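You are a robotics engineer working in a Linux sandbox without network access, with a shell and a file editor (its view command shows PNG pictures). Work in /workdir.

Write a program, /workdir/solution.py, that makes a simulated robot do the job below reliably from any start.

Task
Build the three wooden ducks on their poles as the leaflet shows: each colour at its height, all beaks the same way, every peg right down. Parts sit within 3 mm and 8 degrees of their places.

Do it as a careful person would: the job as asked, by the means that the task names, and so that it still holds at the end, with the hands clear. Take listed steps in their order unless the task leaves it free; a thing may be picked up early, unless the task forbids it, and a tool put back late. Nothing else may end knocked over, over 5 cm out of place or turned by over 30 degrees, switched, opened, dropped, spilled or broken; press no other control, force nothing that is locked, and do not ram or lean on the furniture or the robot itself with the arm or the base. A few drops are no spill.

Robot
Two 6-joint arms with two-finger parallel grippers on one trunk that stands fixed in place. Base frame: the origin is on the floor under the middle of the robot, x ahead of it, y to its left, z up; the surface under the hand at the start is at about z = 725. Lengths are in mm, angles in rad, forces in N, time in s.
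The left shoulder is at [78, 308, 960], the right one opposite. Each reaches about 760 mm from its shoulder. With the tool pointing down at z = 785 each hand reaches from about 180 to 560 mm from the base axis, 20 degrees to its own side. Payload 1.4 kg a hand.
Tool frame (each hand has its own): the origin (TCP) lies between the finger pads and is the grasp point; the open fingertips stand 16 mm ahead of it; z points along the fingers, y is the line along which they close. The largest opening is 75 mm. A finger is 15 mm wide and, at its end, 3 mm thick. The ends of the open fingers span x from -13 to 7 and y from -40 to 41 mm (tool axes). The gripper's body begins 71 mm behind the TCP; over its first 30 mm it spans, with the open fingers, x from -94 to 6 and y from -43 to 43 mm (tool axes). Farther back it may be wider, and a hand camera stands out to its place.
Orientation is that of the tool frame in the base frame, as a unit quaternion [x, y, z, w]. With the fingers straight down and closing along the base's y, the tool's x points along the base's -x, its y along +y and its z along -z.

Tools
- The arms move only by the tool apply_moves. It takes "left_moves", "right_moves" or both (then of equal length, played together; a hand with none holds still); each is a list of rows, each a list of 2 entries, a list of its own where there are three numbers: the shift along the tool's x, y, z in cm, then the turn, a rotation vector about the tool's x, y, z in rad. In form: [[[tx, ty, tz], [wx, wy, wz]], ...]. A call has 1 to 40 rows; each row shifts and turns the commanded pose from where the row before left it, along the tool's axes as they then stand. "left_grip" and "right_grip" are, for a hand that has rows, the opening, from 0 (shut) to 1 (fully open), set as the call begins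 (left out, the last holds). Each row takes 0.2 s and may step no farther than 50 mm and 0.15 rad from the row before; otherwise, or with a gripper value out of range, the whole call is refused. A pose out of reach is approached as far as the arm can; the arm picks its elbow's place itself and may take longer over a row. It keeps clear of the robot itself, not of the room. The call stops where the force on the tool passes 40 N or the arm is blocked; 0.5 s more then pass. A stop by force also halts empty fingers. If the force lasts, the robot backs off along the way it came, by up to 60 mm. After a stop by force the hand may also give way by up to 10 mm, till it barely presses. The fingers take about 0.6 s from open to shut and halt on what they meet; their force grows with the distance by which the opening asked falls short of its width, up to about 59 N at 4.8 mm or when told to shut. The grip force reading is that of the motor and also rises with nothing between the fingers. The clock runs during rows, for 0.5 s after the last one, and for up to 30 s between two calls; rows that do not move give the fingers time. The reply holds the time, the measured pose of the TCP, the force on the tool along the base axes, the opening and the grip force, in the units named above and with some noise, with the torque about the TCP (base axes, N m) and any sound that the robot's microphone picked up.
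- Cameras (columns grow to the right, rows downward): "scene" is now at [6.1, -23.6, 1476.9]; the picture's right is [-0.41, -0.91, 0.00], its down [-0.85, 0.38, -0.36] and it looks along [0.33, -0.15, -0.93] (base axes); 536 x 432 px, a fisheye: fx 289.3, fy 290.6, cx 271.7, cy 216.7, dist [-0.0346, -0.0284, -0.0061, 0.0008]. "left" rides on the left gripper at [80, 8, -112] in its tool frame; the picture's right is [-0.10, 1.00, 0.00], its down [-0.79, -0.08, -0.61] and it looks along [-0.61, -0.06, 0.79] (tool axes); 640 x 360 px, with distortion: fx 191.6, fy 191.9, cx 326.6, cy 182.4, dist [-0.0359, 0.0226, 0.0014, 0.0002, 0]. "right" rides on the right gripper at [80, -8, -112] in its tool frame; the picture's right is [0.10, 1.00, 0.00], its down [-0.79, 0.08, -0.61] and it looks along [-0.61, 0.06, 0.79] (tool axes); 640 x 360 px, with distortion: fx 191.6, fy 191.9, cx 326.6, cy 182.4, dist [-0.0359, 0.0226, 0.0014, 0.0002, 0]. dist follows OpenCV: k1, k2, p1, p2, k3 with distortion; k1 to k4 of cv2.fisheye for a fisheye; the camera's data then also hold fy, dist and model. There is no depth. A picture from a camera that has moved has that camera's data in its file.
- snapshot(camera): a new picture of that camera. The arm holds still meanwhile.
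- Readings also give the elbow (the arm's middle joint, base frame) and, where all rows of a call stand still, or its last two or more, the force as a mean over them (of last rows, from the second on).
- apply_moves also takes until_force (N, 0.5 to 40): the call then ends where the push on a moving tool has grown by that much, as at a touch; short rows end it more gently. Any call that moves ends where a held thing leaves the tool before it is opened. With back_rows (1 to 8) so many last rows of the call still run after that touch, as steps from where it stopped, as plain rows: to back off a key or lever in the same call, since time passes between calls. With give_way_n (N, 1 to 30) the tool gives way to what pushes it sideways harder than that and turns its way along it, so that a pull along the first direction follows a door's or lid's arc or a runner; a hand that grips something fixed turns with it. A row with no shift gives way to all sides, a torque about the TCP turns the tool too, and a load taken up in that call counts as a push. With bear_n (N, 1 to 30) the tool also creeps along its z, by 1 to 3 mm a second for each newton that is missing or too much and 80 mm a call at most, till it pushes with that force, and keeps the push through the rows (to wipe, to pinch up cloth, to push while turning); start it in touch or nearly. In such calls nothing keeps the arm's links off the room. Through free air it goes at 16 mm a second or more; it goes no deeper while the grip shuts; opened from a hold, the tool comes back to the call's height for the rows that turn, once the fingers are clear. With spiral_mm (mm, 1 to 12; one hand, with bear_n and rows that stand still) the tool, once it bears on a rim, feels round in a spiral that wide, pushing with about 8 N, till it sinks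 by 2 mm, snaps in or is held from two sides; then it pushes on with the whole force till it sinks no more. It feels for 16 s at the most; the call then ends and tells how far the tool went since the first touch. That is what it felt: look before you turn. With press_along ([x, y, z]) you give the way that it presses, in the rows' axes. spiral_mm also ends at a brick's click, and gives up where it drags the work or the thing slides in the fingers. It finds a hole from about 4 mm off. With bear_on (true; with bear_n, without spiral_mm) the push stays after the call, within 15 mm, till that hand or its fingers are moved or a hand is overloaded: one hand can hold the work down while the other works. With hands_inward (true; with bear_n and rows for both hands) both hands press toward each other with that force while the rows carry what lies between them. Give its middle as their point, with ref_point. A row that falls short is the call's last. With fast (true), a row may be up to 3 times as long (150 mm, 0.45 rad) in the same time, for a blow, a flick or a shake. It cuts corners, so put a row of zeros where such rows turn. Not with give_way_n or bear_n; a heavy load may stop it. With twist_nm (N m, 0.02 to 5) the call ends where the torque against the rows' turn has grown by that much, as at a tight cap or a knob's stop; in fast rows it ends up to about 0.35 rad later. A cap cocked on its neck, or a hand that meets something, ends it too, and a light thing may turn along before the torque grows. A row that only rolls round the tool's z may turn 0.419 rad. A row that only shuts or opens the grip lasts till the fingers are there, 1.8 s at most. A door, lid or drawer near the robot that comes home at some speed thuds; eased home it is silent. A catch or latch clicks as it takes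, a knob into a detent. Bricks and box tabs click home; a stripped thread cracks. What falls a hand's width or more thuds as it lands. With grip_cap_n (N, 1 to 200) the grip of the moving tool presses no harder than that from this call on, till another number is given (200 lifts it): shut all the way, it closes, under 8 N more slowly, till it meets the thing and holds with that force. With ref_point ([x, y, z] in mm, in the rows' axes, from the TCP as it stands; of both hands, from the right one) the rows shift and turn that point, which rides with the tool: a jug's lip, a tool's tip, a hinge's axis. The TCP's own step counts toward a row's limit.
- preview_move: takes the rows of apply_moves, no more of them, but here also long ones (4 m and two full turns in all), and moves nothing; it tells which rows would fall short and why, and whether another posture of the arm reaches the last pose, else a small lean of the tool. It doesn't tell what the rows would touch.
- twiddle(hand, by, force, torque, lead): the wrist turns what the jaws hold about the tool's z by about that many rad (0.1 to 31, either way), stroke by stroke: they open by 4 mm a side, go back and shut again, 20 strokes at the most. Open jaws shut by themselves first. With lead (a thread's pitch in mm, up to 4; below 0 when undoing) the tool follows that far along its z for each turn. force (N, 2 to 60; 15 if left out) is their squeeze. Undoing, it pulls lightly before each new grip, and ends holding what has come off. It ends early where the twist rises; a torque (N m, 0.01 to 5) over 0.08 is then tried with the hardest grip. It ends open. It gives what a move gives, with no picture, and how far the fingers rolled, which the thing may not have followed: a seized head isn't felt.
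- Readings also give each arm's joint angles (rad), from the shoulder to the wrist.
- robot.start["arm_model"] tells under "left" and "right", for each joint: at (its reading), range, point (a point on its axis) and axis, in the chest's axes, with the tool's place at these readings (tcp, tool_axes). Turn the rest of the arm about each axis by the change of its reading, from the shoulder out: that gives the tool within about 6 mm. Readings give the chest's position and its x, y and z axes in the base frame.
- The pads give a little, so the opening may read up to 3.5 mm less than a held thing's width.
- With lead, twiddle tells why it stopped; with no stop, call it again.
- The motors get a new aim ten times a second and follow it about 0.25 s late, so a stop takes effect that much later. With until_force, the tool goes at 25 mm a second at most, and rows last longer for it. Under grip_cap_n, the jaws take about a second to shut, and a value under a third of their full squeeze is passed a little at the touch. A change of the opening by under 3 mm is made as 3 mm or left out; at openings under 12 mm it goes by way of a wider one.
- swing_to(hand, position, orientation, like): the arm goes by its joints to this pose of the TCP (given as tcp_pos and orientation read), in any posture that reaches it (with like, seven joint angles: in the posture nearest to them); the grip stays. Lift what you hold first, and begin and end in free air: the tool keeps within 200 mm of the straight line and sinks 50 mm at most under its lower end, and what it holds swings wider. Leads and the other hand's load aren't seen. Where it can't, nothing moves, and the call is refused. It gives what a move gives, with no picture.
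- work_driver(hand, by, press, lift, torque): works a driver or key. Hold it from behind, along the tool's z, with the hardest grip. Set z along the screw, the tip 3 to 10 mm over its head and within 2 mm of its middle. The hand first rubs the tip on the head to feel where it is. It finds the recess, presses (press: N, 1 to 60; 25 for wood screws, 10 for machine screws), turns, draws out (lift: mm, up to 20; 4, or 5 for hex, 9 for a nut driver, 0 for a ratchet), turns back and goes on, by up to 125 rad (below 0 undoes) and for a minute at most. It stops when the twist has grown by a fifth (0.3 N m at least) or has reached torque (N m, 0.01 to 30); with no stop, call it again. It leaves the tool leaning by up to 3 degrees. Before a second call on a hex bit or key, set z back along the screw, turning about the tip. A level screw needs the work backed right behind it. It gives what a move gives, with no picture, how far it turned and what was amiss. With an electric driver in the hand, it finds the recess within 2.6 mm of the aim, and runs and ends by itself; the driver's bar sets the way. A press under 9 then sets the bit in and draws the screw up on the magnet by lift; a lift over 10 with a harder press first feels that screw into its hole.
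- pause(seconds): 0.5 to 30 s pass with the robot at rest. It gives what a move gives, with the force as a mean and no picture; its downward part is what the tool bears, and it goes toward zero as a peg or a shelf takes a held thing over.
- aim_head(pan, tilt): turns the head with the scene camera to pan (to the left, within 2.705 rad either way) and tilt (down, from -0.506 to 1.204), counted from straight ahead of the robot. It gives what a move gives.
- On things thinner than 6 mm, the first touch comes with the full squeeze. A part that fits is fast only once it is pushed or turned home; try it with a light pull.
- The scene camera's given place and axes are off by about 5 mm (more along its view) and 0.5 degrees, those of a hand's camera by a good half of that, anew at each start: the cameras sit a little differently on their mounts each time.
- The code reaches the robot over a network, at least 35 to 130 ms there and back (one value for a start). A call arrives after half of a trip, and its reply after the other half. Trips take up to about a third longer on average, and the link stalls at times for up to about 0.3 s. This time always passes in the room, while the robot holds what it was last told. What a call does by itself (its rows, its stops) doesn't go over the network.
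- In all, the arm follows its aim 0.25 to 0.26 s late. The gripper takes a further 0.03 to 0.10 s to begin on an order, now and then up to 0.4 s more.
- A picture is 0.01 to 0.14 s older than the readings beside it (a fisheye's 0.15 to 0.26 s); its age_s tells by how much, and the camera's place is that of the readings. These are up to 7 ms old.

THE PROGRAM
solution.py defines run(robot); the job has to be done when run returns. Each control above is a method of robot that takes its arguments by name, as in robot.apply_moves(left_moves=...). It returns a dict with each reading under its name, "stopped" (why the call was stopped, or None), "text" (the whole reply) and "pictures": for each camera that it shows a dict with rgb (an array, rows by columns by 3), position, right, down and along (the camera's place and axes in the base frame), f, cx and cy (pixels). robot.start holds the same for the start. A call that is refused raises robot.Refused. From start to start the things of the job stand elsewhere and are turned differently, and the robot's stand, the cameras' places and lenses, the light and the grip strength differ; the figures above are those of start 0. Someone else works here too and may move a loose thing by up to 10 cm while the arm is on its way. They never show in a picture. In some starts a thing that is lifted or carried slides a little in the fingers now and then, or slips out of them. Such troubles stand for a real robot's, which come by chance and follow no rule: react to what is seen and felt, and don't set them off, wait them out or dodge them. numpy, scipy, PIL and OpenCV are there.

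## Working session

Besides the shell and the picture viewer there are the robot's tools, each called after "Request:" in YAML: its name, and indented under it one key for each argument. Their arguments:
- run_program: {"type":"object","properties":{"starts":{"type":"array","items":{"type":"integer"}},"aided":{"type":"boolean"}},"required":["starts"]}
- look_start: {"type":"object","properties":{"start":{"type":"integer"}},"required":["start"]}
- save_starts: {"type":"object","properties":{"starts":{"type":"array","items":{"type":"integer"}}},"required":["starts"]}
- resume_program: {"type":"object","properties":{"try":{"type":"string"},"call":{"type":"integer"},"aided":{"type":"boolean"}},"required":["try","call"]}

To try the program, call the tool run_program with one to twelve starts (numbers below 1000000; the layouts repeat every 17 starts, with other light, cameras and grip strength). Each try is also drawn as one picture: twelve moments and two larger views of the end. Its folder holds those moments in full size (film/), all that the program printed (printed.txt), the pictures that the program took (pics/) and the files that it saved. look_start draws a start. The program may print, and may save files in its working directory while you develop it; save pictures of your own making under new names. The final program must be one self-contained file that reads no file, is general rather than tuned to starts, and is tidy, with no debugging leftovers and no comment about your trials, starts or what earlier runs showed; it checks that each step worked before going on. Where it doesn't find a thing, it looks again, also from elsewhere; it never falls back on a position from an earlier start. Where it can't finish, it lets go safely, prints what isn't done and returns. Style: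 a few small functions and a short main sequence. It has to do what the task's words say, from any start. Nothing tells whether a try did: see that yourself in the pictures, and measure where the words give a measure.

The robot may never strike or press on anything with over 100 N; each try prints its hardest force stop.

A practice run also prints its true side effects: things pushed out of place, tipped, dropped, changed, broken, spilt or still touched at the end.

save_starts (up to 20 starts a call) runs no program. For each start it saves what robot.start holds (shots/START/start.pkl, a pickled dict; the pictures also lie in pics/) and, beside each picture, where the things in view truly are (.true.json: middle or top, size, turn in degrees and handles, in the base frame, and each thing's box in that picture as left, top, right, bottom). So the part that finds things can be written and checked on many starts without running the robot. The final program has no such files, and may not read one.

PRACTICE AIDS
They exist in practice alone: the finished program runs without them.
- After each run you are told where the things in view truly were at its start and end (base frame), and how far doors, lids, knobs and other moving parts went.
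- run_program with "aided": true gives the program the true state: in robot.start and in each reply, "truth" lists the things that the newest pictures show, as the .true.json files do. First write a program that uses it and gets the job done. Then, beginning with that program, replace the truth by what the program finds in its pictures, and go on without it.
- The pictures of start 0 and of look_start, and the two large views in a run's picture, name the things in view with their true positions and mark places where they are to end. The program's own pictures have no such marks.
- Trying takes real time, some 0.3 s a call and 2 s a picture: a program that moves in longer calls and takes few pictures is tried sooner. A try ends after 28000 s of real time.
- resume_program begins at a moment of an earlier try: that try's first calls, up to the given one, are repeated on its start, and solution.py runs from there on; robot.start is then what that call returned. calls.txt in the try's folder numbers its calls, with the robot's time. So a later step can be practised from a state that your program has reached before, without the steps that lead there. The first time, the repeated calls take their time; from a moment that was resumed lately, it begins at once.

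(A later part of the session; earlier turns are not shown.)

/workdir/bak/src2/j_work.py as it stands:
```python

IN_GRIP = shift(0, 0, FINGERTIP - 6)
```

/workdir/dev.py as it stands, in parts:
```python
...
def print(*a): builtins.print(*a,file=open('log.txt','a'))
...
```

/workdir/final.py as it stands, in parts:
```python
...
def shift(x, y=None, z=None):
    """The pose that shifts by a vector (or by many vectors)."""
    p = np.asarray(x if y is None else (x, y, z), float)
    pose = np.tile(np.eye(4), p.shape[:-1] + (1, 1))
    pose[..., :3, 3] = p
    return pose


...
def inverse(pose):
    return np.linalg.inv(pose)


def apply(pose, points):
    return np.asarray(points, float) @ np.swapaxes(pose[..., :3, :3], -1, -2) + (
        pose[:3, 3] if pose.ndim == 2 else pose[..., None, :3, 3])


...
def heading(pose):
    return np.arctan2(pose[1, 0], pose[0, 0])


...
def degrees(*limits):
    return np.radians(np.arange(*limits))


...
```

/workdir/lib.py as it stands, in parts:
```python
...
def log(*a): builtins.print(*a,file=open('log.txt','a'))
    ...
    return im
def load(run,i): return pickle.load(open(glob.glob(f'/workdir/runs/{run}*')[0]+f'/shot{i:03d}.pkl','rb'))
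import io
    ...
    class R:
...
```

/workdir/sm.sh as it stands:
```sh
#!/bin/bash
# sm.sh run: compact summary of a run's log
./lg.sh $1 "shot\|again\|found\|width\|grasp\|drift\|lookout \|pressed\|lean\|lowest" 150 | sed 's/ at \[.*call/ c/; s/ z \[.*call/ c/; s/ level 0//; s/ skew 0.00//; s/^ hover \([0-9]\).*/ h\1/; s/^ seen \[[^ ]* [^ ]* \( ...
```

```bash
cd /workdir && cat src/j_work.py; cat exp.py build.py
```

```text
# ---------------------------------------------------------------- handling the parts

TOUCH, SQUEEZE, PRESS = 7, 55, 1.2
SEATED = 1.8, 0.15
PATIENCE = 14


def squared_up(pose, kind, grip):
    """A part's pose in the tool's frame, once the closing fingers have turned it flat and pushed it to the middle."""
    closing, middle = kind.grips[grip][:3, 1], apply(kind.grips[grip] @ IN_GRIP, 0 * X)
    if kind.round:
        closing, middle = unit(pose[1, :3] * (1, 1, 0)), middle * Z
    middle_now = apply(pose, middle)
    squaring = Rotation.align_vectors([Y], [pose[:3, :3] @ closing])[0].as_rotvec()
    return shift(middle_now * (1, 0, 1)) @ turn(squaring) @ shift(-middle_now) @ pose


def strays(planned, pose, distance, angle):
    step = step_between(planned, pose)
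    return np.linalg.norm(step[:3]) > distance or np.linalg.norm(step[3:]) > angle


class Builder(Bench):
    """Takes up the parts, lays them down and sets them."""

    def pick(self, arm, part, skew, grip):
        """Grips a part and lifts it."""
        kind, planned = part.kind, part.middle()
        relative, width = kind.skewed(np.eye(4)[None])[0, skew] @ kind.grips[grip], kind.widths[grip]
        if kind.round:
            fixed = shift(-planned) @ part.where() @ relative

        def target(distance):
            """Round parts are gripped the same way however they turn out to be rolled."""
            if not kind.round:
                return backed_off(part.where() @ relative, distance)
            swing = Rotation.align_vectors([part.where()[:3, 2]], [(fixed @ inverse(relative))[:3, 2]])[0].as_rotvec()
            return backed_off(shift(part.middle()) @ turn(swing) @ fixed, distance)

        def look():
            if self.look([arm], part)[part] < MISSED:
                part.misses = DOUBTED
                raise Mishap(f"the {part.name} is not where it was")
            if strays(goal, target(0), 6, 0.2):
                raise Mishap(f"the {part.name} has moved")

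        goal = target(0)
        least = width + PICK_MARGIN + SKEW_MARGIN * abs(kind.skews[skew])
        opening = roomiest_opening(arm, np.array([goal, target(25), target(APPROACH)]), width, least, self.obstacles(part))
        note("  opening", opening, width)
        self.reach(arm, target(APPROACH), opening)
        look()
        back = arm.run_up(target(0), (target(25) - target(0))[:3, 3])
        arm.stroke(target(22), back, 0.8, 0.01)
        look()
        for attempt in range(5):
            arm.stroke(target(0), back, 0.6, 0.01)
            look()
            miss = step_between(target(0) @ IN_GRIP, arm.where() @ IN_GRIP)
            note("  grasp miss", miss[:3], np.degrees(miss[3:]))
            if np.linalg.norm(miss[:3]) < 2.0 + attempt / 2:
                break
        else:
            raise Mishap(f"the fingers did not get to the {part.name}")
        arm.grip(0, grip_cap_n=TOUCH)
        arm.grip(0, grip_cap_n=SQUEEZE)
        note("  width", arm.width, width)
        if not -4.5 < arm.width - width < 2.5:
            part.misses = DOUBTED
            arm.grip(width + PICK_MARGIN)
            raise Mishap(f"the fingers did not close on the {part.name}")
        self.belief.hang(part, arm)
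        part.pose, part.seat, arm.hold = squared_up(part.pose, kind, grip), None, arm.width
        self.belief.loosen(part, np.array([0.6, 0.3, 0.6, 0.012, 0.03, 0.012]) * (1 + 6 * abs(kind.skews[skew])),
                           inverse(part.pose) @ IN_GRIP)
        self.belief.loosen(part, [0, 0, 0, 0, 0, 0.04 * kind.round])
        self.look([arm], part)
        arm.glide(shift(0, 0, LIFT) @ arm.where())

    def put_down(self, arm, part, stop, rest):
        """Lays the held part down at a stop, from which it comes to lie in a resting pose."""
        def lowest(pose):
            return apply(pose, part.shape.corners)[:, 2].min()

        goal = stop @ inverse(part.pose)
        self.reach(arm, shift(0, 0, LIFT) @ goal)
        self.look([arm], part)
        tool = stop @ inverse(part.pose)
        if strays(goal, tool, 6, 0.15):
            raise Mishap(f"the {part.name} has slid in the fingers")
        arm.stroke(shift(0, 0, 12) @ tool, arm.run_up(tool, 20 * Z), 0.8)
        self.look([arm], part)
        arm.glide(shift(0, 0, lowest(stop) - 4 - lowest(part.where())) @ arm.where(), 3)
        self.look([arm], part)
        note("  lowest", apply(part.where(), part.shape.corners)[:, 2].min())
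        part.pose, part.parent = shift((part.where() - stop)[:3, 3] * (1, 1, 0)) @ rest, None
        self.belief.reset(part, [3, 3, 1, 0.03, 0.03, 0.05], shift(part.shape.centre))
        self.let_go(arm)
        part.misses = DOUBTED

    def lay_aside(self, arm, part):
        """Lays the held part down wherever there is room."""
        kind, obstacles = part.kind, self.obstacles()
        rests = np.vstack([free_rests(kind, self.felt.where(), obstacles, self.rng) for _ in range(5)])
        for height in (2, 5, 9, 15, 25):
            stops = kind.lowered(kind.skewed(rests), FELT_Z + height)
            costs = tool_costs(arm, stops @ inverse(part.pose), arm.width + 3, obstacles) + abs(kind.skews)
            if np.isfinite(costs.min()):
                best = np.unravel_index(costs.argmin(), costs.shape)
                return self.put_down(arm, part, stops[best], rests[best[0]])
        raise NoWay(f"there is no place to lay the {part.name} down")

    def let_go(self, arm):
        arm.grip(arm.width + RELEASE_MARGIN)
        arm.glide(backed_off(arm.where(), APPROACH))

    def post_lookout(self, arm, point, tools, base):
        """Brings the other arm's camera where it sees a point, clear of an arm that works at these tool poses."""
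        other = self.other(arm)
        middles, radii = robot_balls(arm, arm.joints_for(np.array(tools))[0], self.carried(arm, arm.width + RELEASE_MARGIN))
        obstacles = self.obstacles(balls=(middles.reshape(-1, 3), np.tile(radii + ARM_MARGIN, len(tools))))
        screens = self.obstacles(base, balls=(middles[0], radii))
        eye = (tools[0] @ arm.camera.pose)[:3, 3]
        for joints in itertools.islice(lookouts(other, point, eye, obstacles, screens, self.rng), 4):
            with contextlib.suppress(NoWay):
                self.follow_route(other, joints, 75)
                note("  lookout", other.camera.where()[:3, 3] - point, "own", eye - point)
                return [other, arm]
        note("  NO LOOKOUT")
        return [arm]

    def insert(self, arm, part, base, seat):
        """Sets the held part into its seat on a base."""
        peg = part.kind.peg

        def place():
            """The seat, turned halfway from how its base stands to how the leaflet has it."""
            pose = base.where() @ seat
            return pose @ turn(step_between(pose, self.stand.where() @ turn(Z, np.pi / 2))[3:] / 2)

        def target(gap):
            return shift(0, 0, peg + gap) @ place() @ turn(Z, roll) @ inverse(part.pose)

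        def offset():
            """From the place where the peg meets the hole to the part."""
            return (part.where() - base.where() @ seat)[:3, 3] - peg * Z

        def twist():
            return np.degrees(step_between(base.where() @ seat, part.where())[3:])

        def landing():
            """How far from where it should the peg would land."""
            return np.linalg.norm(offset() + offset()[2] * slant - search)

        def look():
            return self.look(eyes, part, *self.chain(base))

        def sunk(depth):
            return offset()[2] < -depth and np.linalg.norm(offset()[:2]) < 9

        def verify(scores):
            if scores[part] < 0.4 or scores[base] < MISSED:
                base.misses, part.misses = DOUBTED * (scores[base] < MISSED), part.misses + 1
                raise Mishap(f"the {part.name} or its seat is not where it should be")
            if strays(goal, place() @ inverse(part.pose), 10, 0.17):
                raise Mishap(f"the {part.name} has slid in the fingers, or its seat has moved")

        goal, roll = place() @ inverse(part.pose), 0
        self.reach(arm, target(LIFT - peg))
        eyes = self.post_lookout(arm, place()[:3, 3], [target(3), target(-peg), target(45), backed_off(target(-peg), APPROACH)], base)
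        verify(look())
        give, drift = arm.give(apply(part.where(), 0 * X))
        slant, run_up = drift / -drift[2], give * 14 / drift[2]
        note("  drift", drift)
        arm.stroke(shift(-14 * slant) @ target(0), run_up)
        verify(look())
        for attempt, roll in enumerate((0, 0, 0, 0.15, -0.15, 0)):
            search = self.rng.normal(0, 0.25 * max(attempt - 1, 0), 3) * (1, 1, 0)
            self.settle(base)
            for k in range(8):
                arm.stroke(shift(search - 3.5 * slant) @ target(0), run_up, 0.6 if attempt + k < 2 else 0.35)
                if landing() < 0.7 + 0.1 * k and offset()[2] > 0.5:
                    verify(look())
                    if landing() < 0.8 + 0.1 * k:
                        break
            note("  hover", k, offset(), offset() + offset()[2] * slant, twist())
            arm.lean_on(give * (PRESS + offset()[2] / -drift[2]))
            note("    lean", offset())
            for radius in (2, 3, 3):
                if not sunk(3.5):
                    arm.stir(shift(search) @ target(0), give * PRESS, radius)
                    note("    stir", offset())
            for depth in (3.5, 2.5, 2.5):
                if sunk(depth):
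                    arm.stir(shift(search) @ target(-peg), give * PRESS, 1.5, 2)
                    note("  pressed", offset())
                    arm.stir(arm.where(), give * 0.2, 1)
                self.shake(arm, base)
                scores = look()
                note("  seat", offset(), twist())
                if sunk(0.65 * peg) or not sunk(2.5):
                    break
            if sunk(0.4 * peg if min(scores[part], scores[base]) > SEEN else 0.6 * peg):
                return self.leave(arm, part, base, seat, eyes)
            verify(scores)
        self.belief.loosen(part, [1, 1, 1, 0.01, 0.01, 0.05])
        self.belief.loosen(self.stand, [1, 1, 0, 0, 0, 0.01])
        raise Mishap(f"the {part.name} does not go in")

    def leave(self, arm, part, base, seat, eyes):
        """Lets a part go in its seat and sees that it stays there, right down."""
        self.belief.hang(part, base)
        part.seat = seat
        self.settle(part)
        self.belief.loosen(part, [0, 0, 2, 0, 0, 0.03])
        self.let_go(arm)
        score = self.look(eyes, part)[part]
        note("  after %.2f" % score, step_between(seat, part.pose) * (1, 1, 1, 57, 57, 57))
        if score > SEEN and not strays(seat, part.pose, *SEATED):
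            return self.settle(part)
        self.belief.hang(part, self.felt)
        part.seat, part.misses = None, DOUBTED

    def chain(self, thing):
        """A set part and the parts under it."""
        return [] if thing is self.stand else [thing] + self.chain(thing.parent)

    def shake(self, arm, base):
        """Allows for what a push does to the grip, the joints under it and the stand."""
        self.allow_slip(arm)
        for part in self.chain(base):
            self.belief.loosen(part, [0.15, 0.15, 0.1, 0.022, 0.022, 0.02])
        self.belief.loosen(self.stand, [0.4, 0.4, 0, 0, 0, 0.004])

    def settle(self, thing):
        """Left alone, the parts stand upright on their shoulders; only their turn in the holes stays."""
        for part in self.chain(thing):
            part.pose = part.seat @ turn(Z, np.clip(heading(inverse(part.seat) @ part.pose), -0.07, 0.07))
            self.belief.reset(part, [0.2, 0.2, 0.2, 0.003, 0.003, 0.02])

    def count_in(self):
        """Counts as set each loose part that is seen right down in its seat."""
        for name, base, seat in self.open_seats():
            for part in self.loose(name):
                for twin in part.kind.twins:
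                    if part.parent not in self.arms and not strays(base.where() @ seat, part.where() @ twin, *SEATED):
                        self.belief.hang(part, base)
                        part.pose, part.seat = part.pose @ twin, seat
                        self.settle(part)
                        return self.count_in()

    def loose(self, name):
        return [part for part in self.parts if part.name == name and part.pose is not None and part.seat is None]

    def take_up(self, plan, parts):
        """Picks the one of these parts that is the easiest to bring to the plan's seat."""
        for level in range(4):
            (cost, *how), part = min(((plan.best_pick(p.where(), self.obstacles(p)), p) for p in parts), key=lambda row: row[0][0])
            if cost < 2.5 + 1.5 * level or (level > 1 and np.isfinite(cost)):
                arm, skew, grip = how
                note("PICK", part.name, arm.name, "cost %.1f level %d skew %.2f" % (cost, level, part.kind.skews[skew]),
                     "at", part.kind.grips[grip][:3, 3], "z", (part.where() @ part.kind.grips[grip])[:3, 2], "call", self.robot.calls)
                self.pick(arm, part, skew, grip)
                return part
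            plan.extend(free_rests(plan.kind, self.felt.where(), plan.obstacles, self.rng))
        for part in parts:
            part.misses = DOUBTED
        raise NoWay(f"the {parts[0].name} cannot be brought to its place")

    def bring(self, name, base, seat):
        """Takes a part of this name one stage on: to its seat, or to a place where it can be gripped better."""
        parts, held = self.loose(name), [part for arm in self.arms for part in self.on(arm)]
        if held and (held[0] not in parts or held[0].misses >= DOUBTED):
            return self.lay_aside(held[0].parent, held[0])
        if not parts:
            raise Mishap(f"no {name} was found")
        plan = Plan(self.arms, parts[0].kind, base.where() @ seat, self.obstacles(*parts[:len(parts) == 1], under=base))
        part = held[0] if held else self.take_up(plan, parts)
        arm, plan.obstacles = part.parent, self.obstacles(under=base)
        for level in range(4):
            costs = plan.stop_costs(arm, inverse(part.pose)[None], arm.width + 1)[:, 0]
            if np.isfinite(costs.min()):
                break
            plan.extend(free_rests(plan.kind, self.felt.where(), plan.obstacles, self.rng))
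        else:
            return self.lay_aside(arm, part)
        best = costs.argmin()
        note("TO", best, "cost %.1f" % costs[best], plan.stops[best][:3, 3], "z", (plan.stops[best] @ inverse(part.pose))[:3, 2], "call", self.robot.calls)
        if plan.rests[best] is not None:
            return self.put_down(arm, part, plan.stops[best], plan.rests[best])
        self.belief.spin(part, inverse(part.kind.twins[best]))
        self.insert(arm, part, base, seat)

    def recover(self):
        """After a mishap: notes what has left the fingers, and lifts the hands clear."""
        reply = self.robot.pause(seconds=0.5)
        for arm in self.arms:
            arm.read(reply)
            arm.swing(arm.joints_for(shift(0, 0, 8) @ arm.where())[0])
            for part in self.on(arm):
                if arm.width < arm.hold - 5:
                    self.lose(part)
                    arm.grip(40)
            if self.felt.pose is not None and min(self.obstacles().gaps(*robot_balls(arm, arm.joints, self.carried(arm)))) < 10:
                arm.glide(shift(0, 0, 30) @ arm.where() if self.on(arm) else backed_off(arm.where(), 30))
        for part in self.parts:
            if part.seat is not None:
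                self.settle(part)

    def work(self):
        """Does the next piece of the work; tells whether all is done and has been seen so."""
        if self.felt.pose is None:
            self.find_stand()
        self.find_parts()
        self.count_in()
        if self.open_seats():
            self.bring(*self.open_seats()[0])
            return False
        self.check(self.parts)
        return not self.open_seats()

    def withdraw(self):
        """Lays down what is still held and takes the hands away."""
        for arm in self.arms:
            for part in self.on(arm):
                self.lay_aside(arm, part)
            self.park(arm)
        return True

    def persist(self, step):
        """Repeats a step, through mishaps, till it is done or no more parts get set."""
        most, idle, troubled = 0, 0, False
        while idle < PATIENCE:
            try:
                if troubled:
                    self.recover()
                troubled = False
                if step():
                    return
            except (Mishap, self.robot.Refused) as mishap:
                print(f"Trying again: {mishap}")
                note("MISHAP", mishap, "call", self.robot.calls)
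                troubled = True
            count = sum(part.seat is not None for part in self.parts)
            most, idle = max(most, count), 0 if count > most else idle + 1


def run(robot):
    builder = Builder(robot)
    for arm in builder.arms:
        arm.swing(arm.joints)
        arm.play([arm.parking])
    builder.persist(builder.work)
    builder.persist(builder.withdraw)
    for name, _, _ in builder.open_seats():
        print(f"Not done: the {name} and what goes on it")
import lib
from lib import *
D=np.radians
lib.note=log
class Rec:
    def __init__(s,r): s.r=r;s.start=r.start;s.Refused=r.Refused;s.last=dict(r.start);s.n=0;s.calls=0;s.truth=None
    def __getattr__(s,k):
        def f(**kw):
            o=getattr(s.r,k)(**kw);s.calls+=1
            if o.get('stopped'): log('STOP',k,o['stopped'])
            for l in o.get('text','').split('\n') if k!='snapshot' else ():
                if not l.startswith(('time_s','left_','right_','chest','head pan')) and 'joints allow' not in l: log('TEXT',s.calls,l[:200])
            if k=='snapshot':
                c=kw['camera'];p=dict(o['pictures'][c]);p['read']={k:v for k,v in s.last.items() if k not in('pictures','text')};p['cam']=c;p['truth']=s.truth=o.get('truth')
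                pickle.dump(p,open(f'shot{s.n:03d}.pkl','wb'));s.n+=1
            else: s.last.update(o)
            return o
        return f
REC=[]
_look=Bench.look
def look(s,arms,*a,**k):
    dump_state(s,(arms,a,k),f'st{s.robot.n:03d}.pkl')
    b=[x.where() for x in arms];t0=time.process_time();sc=_look(s,arms,*a,**k);n=s.robot.n-len(arms)
    log('    shot',n,''.join(x.name[0] for x in arms),*[(x.where()[:3,3]-p[:3,3]).round(1) for x,p in zip(arms,b)],' '.join('%s %.2f'%(t.name[:8],v) for t,v in sc.items() if t in a or (v==v and (t is s.felt or t is s.stand))),'t %.1f'%(time.process_time()-t0))
    for j,(x,v) in enumerate(zip(arms,s.views)):
        REC.append(dict(i=n+j,arm=x.name,cam=v.pose,felt=s.felt.where(),things=[(t.name,t.where(),t.parent and t.parent.name,sc.get(t)) for t in s.things()],hands=[h[1] for h in v.hands],errors=x.errors))
        cv2.imwrite(f'o{n+j:03d}.jpg',draw(v,[s.felt]+s.things(),s.things()),[1,80])
    return sc
Bench.look=look

_fr=Bench.follow_route
def fr(s,arm,*a,**k):
    _fr(s,arm,*a,**k);d=arm.joints-arm.aim
    if abs(d).max()>.04: log('DEV',arm.name,d*1000)
Bench.follow_route=fr
def main(robot):
    import traceback
    r=Rec(robot);t0=time.time()
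    try: lib.run(r)
    except Exception: log(traceback.format_exc());builtins.print(traceback.format_exc()[-300:])
    pickle.dump(REC,open('rec.pkl','wb'));log('END calls',r.calls,'shots',r.n,'real %d'%(time.time()-t0),'time',r.last.get('time_s'),'cpu %d'%time.process_time(),'MB',__import__('resource').getrusage(0).ru_maxrss//1024)
# builds the self-contained program from src/, without the notes
import glob,ast,re,sys
s=''.join(open(f).read() for f in sorted(glob.glob('/workdir/src/*.py')));lines=s.split('\n');drop=set()
for n in ast.walk(ast.parse(s)):
    if isinstance(n,ast.Expr) and isinstance(n.value,ast.Call) and getattr(n.value.func,'id','')=='note': drop|=set(range(n.lineno-1,n.end_lineno))
    if isinstance(n,ast.FunctionDef) and n.name in('note','twist'): drop|=set(range(n.lineno-1,n.end_lineno+(2 if n.name=='note' else 1)))
s='\n'.join(l for k,l in enumerate(lines) if k not in drop)
s=re.sub(r'\n+# -----',r'\n\n\n# -----',s)
compile(s,'solution','exec');assert 'note(' not in s and 'robot.calls' not in s
open(sys.argv[1] if len(sys.argv)>1 else '/workdir/final.py','w').write(s);print(s.count('\n'),'lines')
```

```bash
cd /workdir && cat ov.py zo.py bt.py; cat > lg.sh <<'E'
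#!/bin/bash
# lg.sh run [grep -v pattern]
grep -v "${2:-shot\|width\|grasp}" /workdir/runs/$1/log.txt | sed 's/  */ /g; s/\[ /[/g' | cut -c1-${3:-125}
E
sed -i "s#runs/{run}\*#runs/{run}#g" lib.py; grep -n "runs/" ov.py zo.py bt.py lib.py; ./sm.sh 035_start12 400
```

```text
import sys,cv2,glob,numpy as np
from plot import tile
# ov.py run idxs scale [x0 y0 x1 y1 cols] (coordinates in the original picture)
d=glob.glob(f'/workdir/runs/{sys.argv[1]}*')[0];sc=float(sys.argv[3])/2
b=[2*int(v) for v in sys.argv[4:8]] if len(sys.argv)>7 else [0,0,1280,864];ims=[]
for i in sys.argv[2].split(','):
    im=cv2.resize(cv2.imread(f'{d}/o{int(i):03d}.jpg')[b[1]:b[3],b[0]:b[2]],None,fx=sc,fy=sc,interpolation=cv2.INTER_AREA if sc<1 else cv2.INTER_CUBIC);cv2.putText(im,i,(5,22),0,.7,(0,255,255),2);ims.append(im)
tile(ims,min(len(ims),int(sys.argv[8]) if len(sys.argv)>8 else 2))
# zo.py run idxs name [size scale cols]: zoom on a thing's frame origin, raw and overlay
from lib import *
d=glob.glob(f'/workdir/runs/{sys.argv[1]}*')[0];R={r['i']:r for r in pickle.load(open(d+'/rec.pkl','rb'))};name=sys.argv[3]
size,sc,cols=[int(v) for v in sys.argv[4:7]] if len(sys.argv)>4 else (60,6,4);ims=[]
def shape(n): return STAND if n=='stand' else RACK if n=='rack' else BODY if 'body' in n else KINDS[n].shape
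for i in map(int,sys.argv[2].split(',')):
    r=R[i];p=load(sys.argv[1],i);v=View(p);v.pose=r['cam'];v.hands=[(s,q,1) for s,q in zip([FINGERS[-1],FINGERS[1],PALM]*2,r['hands'])]
    T=[Thing(n,shape(n),q) for n,q,_,_ in r['things']];c=[(q,pa) for n,q,pa,_ in r['things'] if n==name];c=([q for q,pa in c if pa in('left','right')] or [q for q,pa in c])[0]
    u=v.project(c[:3,3]);ov=draw(v,T,T,sc);raw=cv2.resize(p['rgb'][:,:,::-1],None,fx=sc,fy=sc,interpolation=cv2.INTER_CUBIC)
    for im in (raw,ov):
        im=cv2.getRectSubPix(im,(size*sc,size*sc),tuple(map(float,(u+.5)*sc-.5)));cv2.putText(im,str(i),(5,22),0,.7,(0,255,255),2);ims.append(im)
tile(ims,cols)
# bt.py run first last : belief against truth for the held part and the things near it (in the stand's frame offset)
from lib import *
d=glob.glob(f'/workdir/runs/{sys.argv[1]}*')[0];R={r['i']:r for r in pickle.load(open(d+'/rec.pkl','rb'))}
def shape(n): return STAND if n=='stand' else RACK if n=='rack' else BODY if 'body' in n else KINDS[n].shape
S0=None
for i in range(int(sys.argv[2]),int(sys.argv[3])+1):
    if i not in R or (i+1 in R and R[i+1]['things'][0][1].tolist()==R[i]['things'][0][1].tolist()): continue
    r=R[i];tr=(load(sys.argv[1],i)['truth'] or [])+(load(sys.argv[1],i-1)['truth'] if i-1 in R and R[i-1]['things'][0][1].tolist()==r['things'][0][1].tolist() else [])
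    if S0 is None:
        for k in range(i,-1,-1):
            c=[t['centre'] for t in load(sys.argv[1],k)['truth'] or [] if 'board' in t['name']]
            if c: S0=np.array([c[0][0],c[0][1],734]);break
    M=shift(S0)@inverse(r['felt']);held=[t for t in r['things'] if t[2] in('left','right')] or [t for t in r['things'] if t[0]==sys.argv[4]] if len(sys.argv)>4 else [t for t in r['things'] if t[2] in('left','right')]
    out=[]
    for n,q,pa,sc in r['things']:
        if n in('rack','stand') or not any(np.linalg.norm((q-h[1])[:2,3])<30 for h in held): continue
        q=M@q;c=apply(q,shape(n).centre);m=[t for t in tr if t['name'].replace('duck ','')==n]
        if m:
            t=min(m,key=lambda t:np.linalg.norm(t['centre']-c));out.append('%s %s t%d e(%.0f %.0f %.0f) t%d s%.1f'%(n[:6],np.array(t['centre'],int),t['tilt'],*(c-t['centre']),np.degrees(np.arccos(min(abs(q[2,2]),1))),sc if sc is not None else -1))
    print(i,' | '.join(out))
ov.py:4:d=glob.glob(f'/workdir/runs/{sys.argv[1]}*')[0];sc=float(sys.argv[3])/2
zo.py:3:d=glob.glob(f'/workdir/runs/{sys.argv[1]}*')[0];R={r['i']:r for r in pickle.load(open(d+'/rec.pkl','rb'))};name=sys.argv[3]
bt.py:3:d=glob.glob(f'/workdir/runs/{sys.argv[1]}*')[0];R={r['i']:r for r in pickle.load(open(d+'/rec.pkl','rb'))}
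lib.py:13:def load(run,i): return pickle.load(open(glob.glob(f'/workdir/runs/{run}')[0]+f'/shot{i:03d}.pkl','rb'))
lib.py:33:    return U(open(glob.glob(f'/workdir/runs/{run}')[0]+f'/st{i:03d}.pkl','rb')).load()
DEV right [1.7 -26.78 40.55 -27.96 6.84 9.91]
P short pole right cost 0.4 c 34 opening 40.4 16 TO 3 0.0 h2 s S-11. OK0.77
P middle pole right cost 0.1 c 66 opening 66.0 16 TO 3 0.1 h2 s s s S-2.29 h4 s s s S-3.53 S-10.97 OK0.68
P long pole right cost 0.2 c 123 opening 66.0 16 TO 0 0.0 h3 s s s S-2.4 h6 s s s S-1.62 h3 s s s S-2.18 h7 s s s S0.55 h4 s s s S0.22 h2 s s s S-3.4 S-11.4 OK0.87
P red body left cost 2.2 level 1 c 238 opening 71.8 21.8 TO 3 2.2
P red body left cost 0.7 c 261 opening 59.0 21.8 TO 0 0.7 h3 S-11.01 OK0.74
P blue body right cost 1.5 c 300 opening 71.8 21.8 TO 0 1.4 h1 S-10.4 OK0.91
P yellow body right cost 2.4 skew -0.26 c 332 opening 57.31238898038469 21.8 TO 0 1.4DEV right [-13.5 15.33 -54.25 42.89 -6.68 -12.88] h1 S-10.55 OK0.81
P neck right cost 0.3 c 363 opening 64.0 14 TO 0 0.3 h0 s s S-8.98 OK0.78
P neck right cost 0.9 c 402 opening 64.0 14 TO 3 1.0 h1 S-8.77 OK0.78
P neck right cost 0.4 c 434 opening 51.2 14 TO 3 0.2 h3 s s s S1.41 h1 s S-9. OK0.71
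P head right cost 2.1 c 478 opening 67.8 17.8 TO 18 1.9DEV right [-15.71 -33.74 43.2 -27.49 -15.33 -12.93]
P head left cost 0.6 c 506 opening 75.0 44.2 TO 0 0.1DEV right [-26.18 6.82 -36.13 49.63 0.17 -27.2 ] h5 s s S-9.33 OK0.57
P head left cost 5.1 level 2 c 549 opening 75.0 44.2 TO 131 4.1
P head right cost 2.5 level 1 c 574 opening 75.0 44.2
  MISHAP the head has moved call 580
P head right cost 4.4 level 2 c 584 opening 67.8 17.8
  MISHAP the head has moved call 586
P head right cost 4.4 level 2 c 589 opening 67.8 17.8 TO 43 3.6
P head right cost 2.2 c 611 opening 75.0 44.2
  MISHAP the head has moved call 613
P head right cost 2.0 c 616 opening 75.0 44.2
  MISHAP the head is not where it was call 620
P head right cost 2.0 c 627 opening 75.0 44.2 TO 0 1.7
  MISHAP the head or its seat is not where it should be call 646 TO 0 1.6
  MISHAP the head or its seat is not where it should be call 654
  MISHAP the head has slid in the fingers call 660
P head right cost 2.5 level 1 c 675 opening 75.0 44.2 TO 0 1.7 h0 s s s S0.68
  MISHAP the head or its seat is not where it should be call 701
P head right cost 2.1 c 719 opening 75.0 44.2
  MISHAP the head has moved call 724
P head right cost 2.4 c 727 opening 75.0 44.2
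  MISHAP the head has moved call 729
```

```bash
cd /workdir && sed -i "s#{sys.argv\[1\]}\*#{sys.argv[1]}#g" ov.py zo.py bt.py; ./lg.sh 035_start12 "zzz" 170 | awk '/PICK head right cost 2.1/{f=1} f' | head -150
```

```text
PICK head right cost 2.1 level 0 skew 0.00 at [-6.49 0. 18.24] z [0.56 -0.31 -0.77] call 478
 opening 67.8 17.8
 shot 202 r [1.4 0.9 -0.6] felt 0.96 stand 0.76 head 0.85 t 0.4
 again head 0.61 -> 0.90 46 -> 63
 shot 203 r [-1. 1.8 0.3] felt 0.97 stand 0.90 head 0.90 t 0.6
 shot 204 r [-0.3 0. -0.1] felt 0.90 stand 0.85 head 0.97 t 0.4
 grasp miss [0.61 -1.68 0.74] [0.52 -0.39 0.37]
 width 17.4 17.8
 shot 205 r [0.1 -0.1 0.1] felt 0.78 stand 0.89 head 0.92 t 0.3
TO 18 cost 1.9 [397.48 99.86 736. ] z [0.63 -0.26 -0.74] call 489
DEV right [-15.71 -33.74 43.2 -27.49 -15.33 -12.93]
 shot 206 r [1. -1.3 -2.5] felt 0.97 stand 0.91 head 0.99 t 0.4
 shot 207 r [-0.2 0.4 0.2] felt 0.80 stand 0.84 head 0.99 t 0.5
 shot 208 r [-1.5 0.9 0. ] felt 0.88 stand 0.90 head 0.99 t 0.5
 lowest 735.9242070111922
 again head 0.52 -> 0.55 56 -> 58
 shot 209 l [0.7 -2.2 -0.1] felt 0.99 head 0.52 t 0.6
 again head 0.49 -> 0.24 47 -> 24
 shot 210 l [0.3 -2.6 0.6] felt 1.00 head 0.49 t 0.5
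 again head 0.48 -> 0.43 47 -> 43
 shot 211 l [0.8 0.9 1.1] felt 0.98 stand 0.80 head 0.48 t 1.4
 again head 0.44 -> 0.61 46 -> 60
 shot 212 l [0.3 -0.2 -0. ] felt 1.00 head 0.61 t 0.5
PICK head left cost 0.6 level 0 skew 0.00 at [8.1 7.13 17.5 ] z [-0.24 -0.59 -0.77] call 506
 opening 75.0 44.2
 shot 213 l [2.3 -0.5 1.3] felt 1.00 stand 0.91 head 0.80 t 0.4
 shot 214 l [0.1 -0.3 0.3] felt 0.86 stand 0.84 head 0.79 t 0.5
 shot 215 l [0.4 -0.2 0.2] felt 0.95 stand 0.84 head 0.74 t 0.4
 grasp miss [-1.4 0.13 1.13] [0.01 -0.11 -0.04]
 width 41.6 44.2
 shot 216 l [0.4 -0.2 0.2] felt 0.85 stand 0.80 head 0.80 t 0.6
TO 0 cost 0.1 [505.38 0.66 898.97] z [0.64 0.09 -0.76] call 516
DEV right [-26.18 6.82 -36.13 49.63 0.17 -27.2 ]
 lookout [-96.12 -254.35 39.97] own [-146.93 0.07 65.05]
 shot 217 rl [1. -2.1 0.4] [0.3 0.1 0.5] felt 0.92 stand 0.86 short po 0.79 red body 0.78 head 0.74 neck 0.85 t 0.7
 drift [-3.54 -1.26 -8.9 ]
 shot 219 rl [-0.1 -0.1 0. ] [0.4 -0.1 0.6] felt 0.86 stand 0.82 short po 0.84 red body 0.80 head 0.74 neck 0.82 t 0.8
 again head 0.54 -> 0.69 69 -> 82
 again red body 0.60 -> 0.61 203 -> 206
 again short pole 0.45 -> 0.84 55 -> 106
 shot 221 rl [0. 0. 0.1] [0. -0.1 0.4] felt 0.82 stand 0.78 short po 0.84 red body 0.58 head 0.69 neck 0.75 t 3.2
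 again red body 0.54 -> 0.56 188 -> 192
 again short pole 0.60 -> 0.74 73 -> 90
 shot 223 rl [0. 0. 0.1] [0.4 0.2 -0. ] felt 0.89 stand 0.77 short po 0.74 red body 0.52 head 0.79 neck 0.66 t 2.1
 hover 5 [1.7 0.29 4.02] [0.1 -0.28 0. ] [-0.87 0.36 -1.96]
 lean [-0.55 -3.63 1.17]
 stir [2.3 -4.39 1.74]
 stir [-2.38 -3.44 -6.87]
 pressed [2.44 -2.83 -8.39]
 again neck 0.18 -> 0.47 36 -> 55
 again red body 0.51 -> 0.57 187 -> 194
 shot 225 rl [0. 0. 0.1] [-0.5 -1.4 -0.1] felt 0.92 stand 0.72 short po 0.88 red body 0.51 head 0.72 neck 0.47 t 2.5
 seat [1.76 0.29 -9.33] [-1.18 3.31 1.42]
 again head 0.57 -> 0.62 102 -> 107
 shot 227 rl [-0. 0. 0.] [0.6 1.3 -0.1] felt 0.88 stand 0.73 head 0.57 t 1.6
 after 0.57 [0.04 0.01 0.49 0.02 -0.03 0.64]
 shot 229 l [0.7 -1.8 1.6] felt 0.99 stand 0.87 head 0.79 t 0.5
 shot 230 l [0.8 -2.5 1.6] felt 0.99 head 0.91 t 0.2
PICK head left cost 5.1 level 2 skew 0.00 at [8.1 -10.93 10.93] z [0.07 0.23 -0.97] call 549
 opening 75.0 44.2
 again head 0.53 -> 0.36 48 -> 35
 shot 231 l [0.5 -3.8 -0.2] felt 1.00 head 0.53 t 0.3
 again head 0.54 -> 0.49 51 -> 47
 shot 232 l [0.1 -0.9 -0.2] felt 1.00 head 0.54 t 0.4
 again head 0.42 -> 0.46 43 -> 47
 shot 233 l [0.1 -1. -0.1] felt 1.00 head 0.42 t 0.4
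 grasp miss [-0.52 -3.83 1.36] [0.54 0.14 0.21]
 again head 0.50 -> 0.51 53 -> 50
 shot 234 l [0. -0.3 -0. ] felt 1.00 head 0.50 t 0.3
 grasp miss [-0.96 1.78 0.2 ] [-0.4 0.15 -0.1 ]
 width 42.8 44.2
 again head 0.40 -> 0.54 35 -> 45
 shot 235 l [-0.2 -0.1 -0.2] felt 0.99 head 0.54 t 0.3
TO 131 cost 4.1 [407.7 -192.86 740.45] z [-0.06 -0.69 -0.73] call 561
 again stand 0.68 -> 0.63 76 -> 71
 again head 0.57 -> 0.62 50 -> 56
 shot 236 l [2.4 0.6 0. ] felt 0.99 stand 0.68 head 0.57 t 1.2
 again head 0.50 -> 0.55 43 -> 48
 shot 237 l [0.1 -0.1 -0.1] felt 0.93 stand 0.69 head 0.50 t 0.7
 again head 0.58 -> 0.66 53 -> 61
 shot 238 l [-0.1 -0.3 0.4] felt 0.96 stand 0.70 head 0.58 t 0.7
 lowest 737.6552573875124
 again head 0.11 -> 0.66 9 -> 64
 shot 239 r [0.8 -0.4 1.1] felt 1.00 stand 0.76 head 0.66 t 1.2
 again head 0.19 -> 0.58 21 -> 60
 shot 240 r [0.9 0.2 0.6] felt 1.00 stand 0.86 head 0.58 t 0.8
PICK head right cost 2.5 level 1 skew 0.00 at [8.1 3.8 19.43] z [0.12 0.4 -0.91] call 574
 opening 75.0 44.2
 again head 0.28 -> 0.50 29 -> 53
 shot 241 r [0.5 -0.6 0.3] felt 1.00 stand 0.80 head 0.50 t 0.7
 again stand 0.68 -> 0.80 109 -> 131
 again head 0.42 -> 0.54 45 -> 58
 shot 242 r [0.7 -0.5 0.1] felt 1.00 stand 0.67 head 0.54 t 1.0
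 again stand 0.57 -> 0.75 73 -> 96
 again head 0.29 -> 0.41 32 -> 47
 shot 243 r [0.2 0.1 0.2] felt 0.97 stand 0.76 head 0.41 t 0.9
MISHAP the head has moved call 580
PICK head right cost 4.4 level 2 skew 0.00 at [5.8 0. 25.05] z [0.41 0.11 -0.91] call 584
 opening 67.8 17.8
 again head 0.14 -> 0.65 16 -> 63
 shot 244 r [0.5 -0.3 0.1] felt 0.97 stand 0.88 head 0.65 t 0.6
MISHAP the head has moved call 586
PICK head right cost 4.4 level 2 skew 0.00 at [5.8 0. 25.05] z [0.41 0.03 -0.91] call 589
 opening 67.8 17.8
 shot 245 r [0.1 0.1 0.4] felt 1.00 stand 0.82 head 0.75 t 0.4
 again head 0.57 -> 0.77 60 -> 70
 shot 246 r [0.2 -0.2 0. ] felt 0.93 stand 0.90 head 0.77 t 1.0
 again head 0.64 -> 0.59 63 -> 60
 shot 247 r [-0.1 0.3 -0.2] felt 0.97 stand 0.90 head 0.64 t 0.9
 grasp miss [0.04 0.5 1.14] [0.15 -0.53 -0.24]
 width 17.2 17.8
 shot 248 r [0.1 -0.1 -0.1] felt 0.93 stand 0.92 head 0.80 t 0.4
TO 43 cost 3.6 [406.93 -30.56 736. ] z [0.39 -0.39 -0.83] call 599
 shot 249 r [-1.3 2.2 -0.5] felt 0.98 stand 0.74 head 0.69 t 0.4
 shot 250 r [1.2 -1.9 -0.2] felt 0.97 stand 0.76 head 0.71 t 0.3
 again head 0.63 -> 0.62 51 -> 51
 shot 251 r [0.1 -0.1 -0.1] felt 0.89 stand 0.77 head 0.63 t 0.9
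 lowest 736.2859563637879
 again head 0.62 -> 0.62 61 -> 62
 shot 252 r [-1.2 1.5 -0.3] felt 0.94 stand 0.80 head 0.62 t 1.2
 again head 0.17 -> 0.49 17 -> 50
 shot 253 r [-0.7 0.1 0.4] felt 1.00 stand 0.81 head 0.49 t 0.7
PICK head right cost 2.2 level 0 skew 0.00 at [8.1 5.55 18.61] z [0.4 0.25 -0.88] call 611
 opening 75.0 44.2
 again head 0.16 -> 0.42 18 -> 45
 shot 254 r [0.5 -0.5 -0.1] felt 0.97 stand 0.77 head 0.42 t 0.8
MISHAP the head has moved call 613
PICK head right cost 2.0 level 0 skew 0.00 at [8.1 7.13 17.5 ] z [0.45 0.42 -0.79] call 616
 opening 75.0 44.2
 again head 0.28 -> 0.43 29 -> 45
 shot 255 r [-1. 0.8 -0.4] felt 0.95 stand 0.77 head 0.43 t 0.7
 again head 0.23 -> 0.27 23 -> 27
 shot 256 r [1.4 -1.4 0.1] felt 1.00 stand 0.80 head 0.23 t 0.8
MISHAP the head is not where it was call 620
 again head 0.25 -> 0.34 26 -> 39
 shot 257 r [-1.2 1.2 -0.8] felt 1.00 stand 0.78 head 0.25 t 1.1
 again head 0.12 -> 0.69 15 -> 71
 shot 258 r [0.6 -0.4 -0.6] felt 0.92 stand 0.88 head 0.69 t 0.7
PICK head right cost 2.0 level 0 skew 0.00 at [8.1 7.13 17.5 ] z [0.46 0.42 -0.78] call 627
 opening 75.0 44.2
 again head 0.26 -> 0.51 33 -> 53
 shot 259 r [-0.9 0.8 -0. ] felt 0.99 stand 0.81 head 0.51 t 0.6
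 again head 0.41 -> 0.35 42 -> 36
 shot 260 r [1.2 -1.2 0.3] felt 1.00 stand 0.85 head 0.41 t 0.7
 again head 0.41 -> 0.44 41 -> 48
 shot 261 r [0. -0.2 0.1] felt 0.98 stand 0.82 head 0.41 t 0.7
 grasp miss [0.18 1.86 -1.04] [0.08 0.39 0.28]
 again head 0.44 -> 0.43 45 -> 41
 shot 262 r [0. -0.1 0. ] felt 0.98 stand 0.84 head 0.44 t 0.5
 grasp miss [-0.03 -0. -0.86] [0.1 0.21 -0.15]
```

```bash
cd /workdir && cat > tr.py <<'E'
# tr.py run first last name: truth and belief of a kind of part
from lib import *
d=f'/workdir/runs/{sys.argv[1]}';R={r['i']:r for r in pickle.load(open(d+'/rec.pkl','rb'))};name=sys.argv[4]
def shape(n): return STAND if n=='stand' else RACK if n=='rack' else BODY if 'body' in n else KINDS[n].shape
for k in range(0,40):
    c=[t['centre'] for t in load(sys.argv[1],k)['truth'] or [] if 'board' in t['name']]
    if c: S0=np.array([c[0][0],c[0][1],734]);break
last=None
for i in range(int(sys.argv[2]),int(sys.argv[3])+1):
    if i not in R: continue
    r=R[i];M=shift(S0)@inverse(r['felt'])
    tr=[t for t in load(sys.argv[1],i)['truth'] or [] if name in t['name']]
    s='T '+' '.join('%s y%d t%d'%(np.array(t['centre'],int),t['yaw'],t['tilt']) for t in tr)+' B '+' '.join('%s y%d t%d s%.1f'%(apply(M@q,shape(n).centre).round().astype(int),(np.degrees(heading(M@q))+360)%360-180,np.degrees(np.arccos(q[2,2].clip(-1,1))),sc if sc is not None else -1) for n,q,pa,sc in r['things'] if n==name and sc==sc)
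    print(i,s.replace('  ',' ').replace('  ',' '))
E
python3 tr.py 035_start12 202 262 head | cut -c1-220; python3 -c "
from lib import *
print(load('035_start12',202)['truth'][0])"
```

```text
202 T [332 180 734] y-61 t90 [464 317 734] y-17 t90 [398 -83 743] y152 t0 B [397 -83 744] y151 t0 s0.8
203 T [332 180 734] y-61 t90 [464 317 734] y-17 t90 [398 -83 743] y152 t0 B [399 -84 744] y151 t0 s0.9
204 T [332 180 734] y-61 t90 [464 317 734] y-17 t90 [398 -83 743] y152 t0 B [398 -84 744] y151 t1 s1.0
205 T [332 180 734] y-61 t90 [464 317 734] y-17 t90 [398 -85 744] y151 t0 B [398 -85 744] y151 t3 s0.9
206 T [332 180 734] y-61 t90 [464 317 734] y-17 t90 [406 88 785] y157 t3 B [463 313 734] y-3 t93 s0.1 [406 88 785] y157 t2 s1.0 [332 179 735] y-60 t92 s0.7
207 T [332 180 734] y-61 t90 [464 317 734] y-17 t90 [402 87 757] y157 t4 B [463 313 734] y-3 t93 s0.0 [402 87 757] y157 t0 s1.0 [332 179 735] y-60 t92 s0.2
208 T [332 180 734] y-61 t90 [464 317 734] y-17 t90 [403 89 745] y157 t4 B [463 313 734] y-3 t93 s0.0 [403 89 746] y157 t0 s1.0 [332 179 735] y-60 t92 s0.1
209 T [332 180 734] y-61 t90 [464 317 734] y-17 t90 [404 89 743] y157 t0 B [463 313 734] y-3 t92 s0.5
210 T [332 180 734] y-61 t90 [464 317 734] y-17 t90 [404 89 743] y157 t0 B [463 313 734] y-3 t92 s0.5
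211 T [332 180 734] y-61 t90 [464 317 734] y-17 t90 [404 89 743] y157 t0 B [463 313 734] y-3 t93 s0.5 [403 88 744] y157 t0 s0.8 [332 179 735] y-60 t92 s0.7
212 T [332 180 734] y-61 t90 [464 317 734] y-17 t90 [404 89 743] y157 t0 B [464 311 734] y-7 t93 s0.6
213 T [332 180 734] y-61 t90 [464 317 734] y-17 t90 [404 89 743] y157 t0 B [403 89 744] y157 t0 s0.8 [332 179 735] y-60 t92 s0.5
214 T [332 180 734] y-61 t90 [464 317 734] y-17 t90 [404 89 743] y157 t0 B [403 89 744] y157 t0 s0.8 [332 179 735] y-60 t92 s0.5
215 T [332 180 734] y-61 t90 [464 317 734] y-17 t90 [404 89 743] y157 t0 B [403 89 744] y157 t0 s0.7 [332 179 735] y-60 t92 s0.5
216 T [332 180 734] y-61 t90 [464 317 734] y-17 t90 [401 89 744] y157 t2 B [401 89 745] y157 t1 s0.8 [332 179 735] y-60 t92 s0.5
217 T [332 180 734] y-61 t90 [464 317 734] y-17 t90 [502 8 937] y-85 t1 B [464 311 734] y-7 t93 s0.7 [502 8 938] y-84 t1 s0.7 [332 179 735] y-60 t92 s0.6
218 T [332 180 734] y-61 t90 [464 317 734] y-17 t90 [502 8 937] y-85 t1 B [464 311 734] y-7 t93 s0.7 [502 8 938] y-84 t1 s0.7 [332 179 735] y-60 t92 s0.6
219 T [332 180 734] y-61 t90 [464 317 734] y-17 t90 [506 9 923] y-84 t0 B [464 311 734] y-7 t93 s0.6 [506 8 924] y-83 t0 s0.7 [332 179 735] y-60 t92 s0.5
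220 T [332 180 734] y-61 t90 [464 317 734] y-17 t90 [506 9 923] y-84 t0 B [464 311 734] y-7 t93 s0.6 [506 8 924] y-83 t0 s0.7 [332 179 735] y-60 t92 s0.5
221 T [332 180 734] y-61 t90 [464 317 734] y-17 t90 [502 8 916] y-85 t1 B [464 311 734] y-7 t93 s0.2 [505 7 916] y-83 t0 s0.7 [332 179 735] y-60 t92 s0.2
222 T [332 180 734] y-61 t90 [464 317 734] y-17 t90 [502 8 916] y-85 t1 B [464 311 734] y-7 t93 s0.2 [505 7 916] y-83 t0 s0.7 [332 179 735] y-60 t92 s0.2
223 T [332 180 734] y-61 t90 [464 317 734] y-17 t90 [504 9 916] y-85 t1 B [464 311 734] y-7 t93 s0.2 [507 8 916] y-84 t0 s0.8 [332 179 735] y-60 t92 s0.2
224 T [332 180 734] y-61 t90 [464 317 734] y-17 t90 [504 9 916] y-85 t1 B [464 311 734] y-7 t93 s0.2 [507 8 916] y-84 t0 s0.8 [332 179 735] y-60 t92 s0.2
225 T [332 180 734] y-61 t90 [464 317 734] y-17 t90 [505 3 904] y-85 t2 B [464 311 734] y-7 t93 s0.1 [509 3 904] y-83 t1 s0.7 [332 179 735] y-60 t92 s0.2
226 T [332 180 734] y-61 t90 [464 317 734] y-17 t90 [505 3 904] y-85 t2 B [464 311 734] y-7 t93 s0.1 [509 3 904] y-83 t1 s0.7 [332 179 735] y-60 t92 s0.2
227 T [332 180 734] y-61 t90 [464 317 734] y-17 t90 [503 8 903] y-86 t0 B [464 311 734] y-7 t93 s0.3 [505 8 904] y-85 t0 s0.6 [332 179 735] y-60 t92 s0.1
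228 T [332 180 734] y-61 t90 [464 317 734] y-17 t90 [503 8 903] y-86 t0 B [464 311 734] y-7 t93 s0.3 [505 8 904] y-85 t0 s0.6 [332 179 735] y-60 t92 s0.1
229 T [332 180 734] y-61 t90 [464 317 734] y-17 t90 [503 8 903] y-86 t0 B [464 311 734] y-7 t93 s0.4 [332 179 735] y-60 t92 s0.8
230 T [332 180 734] y-61 t90 [464 317 734] y-17 t90 [503 8 903] y-86 t0 B [464 312 734] y-7 t93 s0.7 [332 179 735] y-60 t92 s0.9
231 T [332 180 734] y-61 t90 [464 317 734] y-17 t90 [503 8 903] y-86 t0 B [464 311 734] y-7 t94 s0.5
232 T [332 180 734] y-61 t90 [464 317 734] y-17 t90 [503 8 903] y-86 t0 B [464 311 734] y-6 t93 s0.5
233 T [332 180 734] y-61 t90 [464 317 734] y-17 t90 [503 8 903] y-86 t0 B [464 311 734] y-6 t93 s0.4
234 T [332 180 734] y-61 t90 [464 317 734] y-17 t90 [503 8 903] y-86 t0 B [464 311 734] y-6 t93 s0.5
235 T [332 180 734] y-61 t90 [466 317 734] y-17 t90 [503 8 903] y-86 t0 B [466 310 731] y-4 t87 s0.5
236 T [332 180 734] y-61 t90 [ 400 -189 787] y-12 t145 [503 8 903] y-86 t0 B [ 400 -195 791] y-4 t30 s0.6
237 T [332 180 734] y-61 t90 [ 397 -194 757] y-12 t146 [503 8 903] y-86 t0 B [ 396 -201 760] y-4 t30 s0.5
238 T [332 180 734] y-61 t90 [ 397 -195 747] y-12 t146 [503 8 903] y-86 t0 B [ 396 -201 751] y-5 t29 s0.6
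239 T [332 180 734] y-61 t90 [ 400 -189 743] y-10 t180 [503 8 903] y-86 t0 B [ 405 -188 744] y-14 t5 s0.7 [332 179 735] y-60 t92 s0.6
240 T [332 180 734] y-61 t90 [ 400 -189 743] y-10 t180 [503 8 903] y-86 t0 B [ 402 -186 745] y-18 t5 s0.6 [503 8 904] y-85 t0 s0.8 [332 179 735] y-60 t92 s0.7
241 T [332 180 734] y-61 t90 [ 400 -189 743] y-10 t180 [503 8 903] y-86 t0 B [ 402 -182 745] y-9 t6 s0.5
242 T [332 180 734] y-61 t90 [ 400 -189 743] y-10 t180 [503 8 903] y-86 t0 B [ 402 -182 745] y-11 t9 s0.5
243 T [332 180 734] y-61 t90 [ 400 -189 743] y-10 t180 [503 8 903] y-86 t0 B [ 400 -189 745] y1 t8 s0.4
244 T [332 180 734] y-61 t90 [ 400 -189 743] y-10 t180 [503 8 903] y-86 t0 B [ 406 -188 744] y-11 t10 s0.7 [503 7 904] y-83 t0 s0.8
245 T [332 180 734] y-61 t90 [ 400 -189 743] y-10 t180 [503 8 903] y-86 t0 B [ 406 -188 744] y-10 t10 s0.8 [503 8 904] y-83 t0 s0.7
246 T [332 180 734] y-61 t90 [ 400 -189 743] y-10 t180 [503 8 903] y-86 t0 B [ 407 -189 744] y-9 t11 s0.8 [503 8 904] y-83 t0 s0.2
247 T [332 180 734] y-61 t90 [ 400 -189 743] y-10 t180 [503 8 903] y-86 t0 B [ 407 -189 744] y-9 t11 s0.6
248 T [332 180 734] y-61 t90 [ 400 -187 745] y-10 t173 [503 8 903] y-86 t0 B [ 407 -188 746] y-9 t13 s0.8
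249 T [332 180 734] y-61 t90 [389 -19 782] y-44 t169 [503 8 903] y-86 t0 B [393 -23 785] y-44 t1 s0.7
250 T [332 180 734] y-61 t90 [396 -24 755] y-45 t168 [503 8 903] y-86 t0 B [400 -28 758] y-45 t0 s0.7
251 T [332 180 734] y-61 t90 [394 -25 744] y-45 t168 [503 8 903] y-86 t0 B [399 -29 746] y-45 t1 s0.6
252 T [332 180 734] y-61 t90 [396 -26 743] y-44 t180 [503 8 903] y-86 t0 B [400 -27 744] y-47 t1 s0.6
253 T [332 180 734] y-61 t90 [396 -26 743] y-44 t180 [503 8 903] y-86 t0 B [396 -21 744] y-58 t1 s0.5 [503 7 904] y-83 t0 s0.3 [332 179 735] y-60 t92 s0.7
254 T [332 180 734] y-61 t90 [396 -26 743] y-44 t180 [503 8 903] y-86 t0 B [403 -22 744] y-47 t2 s0.4 [332 179 735] y-60 t92 s0.7
255 T [332 180 734] y-61 t90 [396 -26 743] y-44 t180 [503 8 903] y-86 t0 B [405 -19 744] y-44 t2 s0.4 [332 179 735] y-60 t92 s0.7
256 T [332 180 734] y-61 t90 [396 -26 743] y-44 t180 [503 8 903] y-86 t0 B [405 -19 744] y-44 t2 s0.2 [332 179 735] y-60 t92 s0.6
257 T [332 180 734] y-61 t90 [396 -26 743] y-44 t180 [503 8 903] y-86 t0 B [405 -19 744] y-44 t2 s0.2 [504 7 903] y-83 t0 s0.3 [332 179 735] y-60 t92 s0.8
258 T [332 180 734] y-61 t90 [396 -26 743] y-44 t180 [503 8 903] y-86 t0 B [400 -28 744] y-47 t1 s0.7
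259 T [332 180 734] y-61 t90 [396 -26 743] y-44 t180 [503 8 903] y-86 t0 B [398 -26 744] y-46 t3 s0.5 [332 179 735] y-60 t92 s0.7
260 T [332 180 734] y-61 t90 [396 -26 743] y-44 t180 [503 8 903] y-86 t0 B [398 -26 744] y-46 t3 s0.4 [332 179 735] y-60 t92 s0.6
261 T [332 180 734] y-61 t90 [396 -26 743] y-44 t180 [503 8 903] y-86 t0 B [398 -26 744] y-46 t2 s0.4 [332 179 735] y-60 t92 s0.7
262 T [332 180 734] y-61 t90 [396 -26 743] y-44 t180 [503 8 903] y-86 t0 B [398 -26 744] y-46 t2 s0.4 [332 179 735] y-60 t92 s0.7
{'name': 'short pole', 'centre': [505.0, -20.0, 799.0], 'size': [16.0, 16.0, 94.0], 'yaw': -85.0, 'tilt': 0, 'foot_top_z': [752.0, 846.0]}
```

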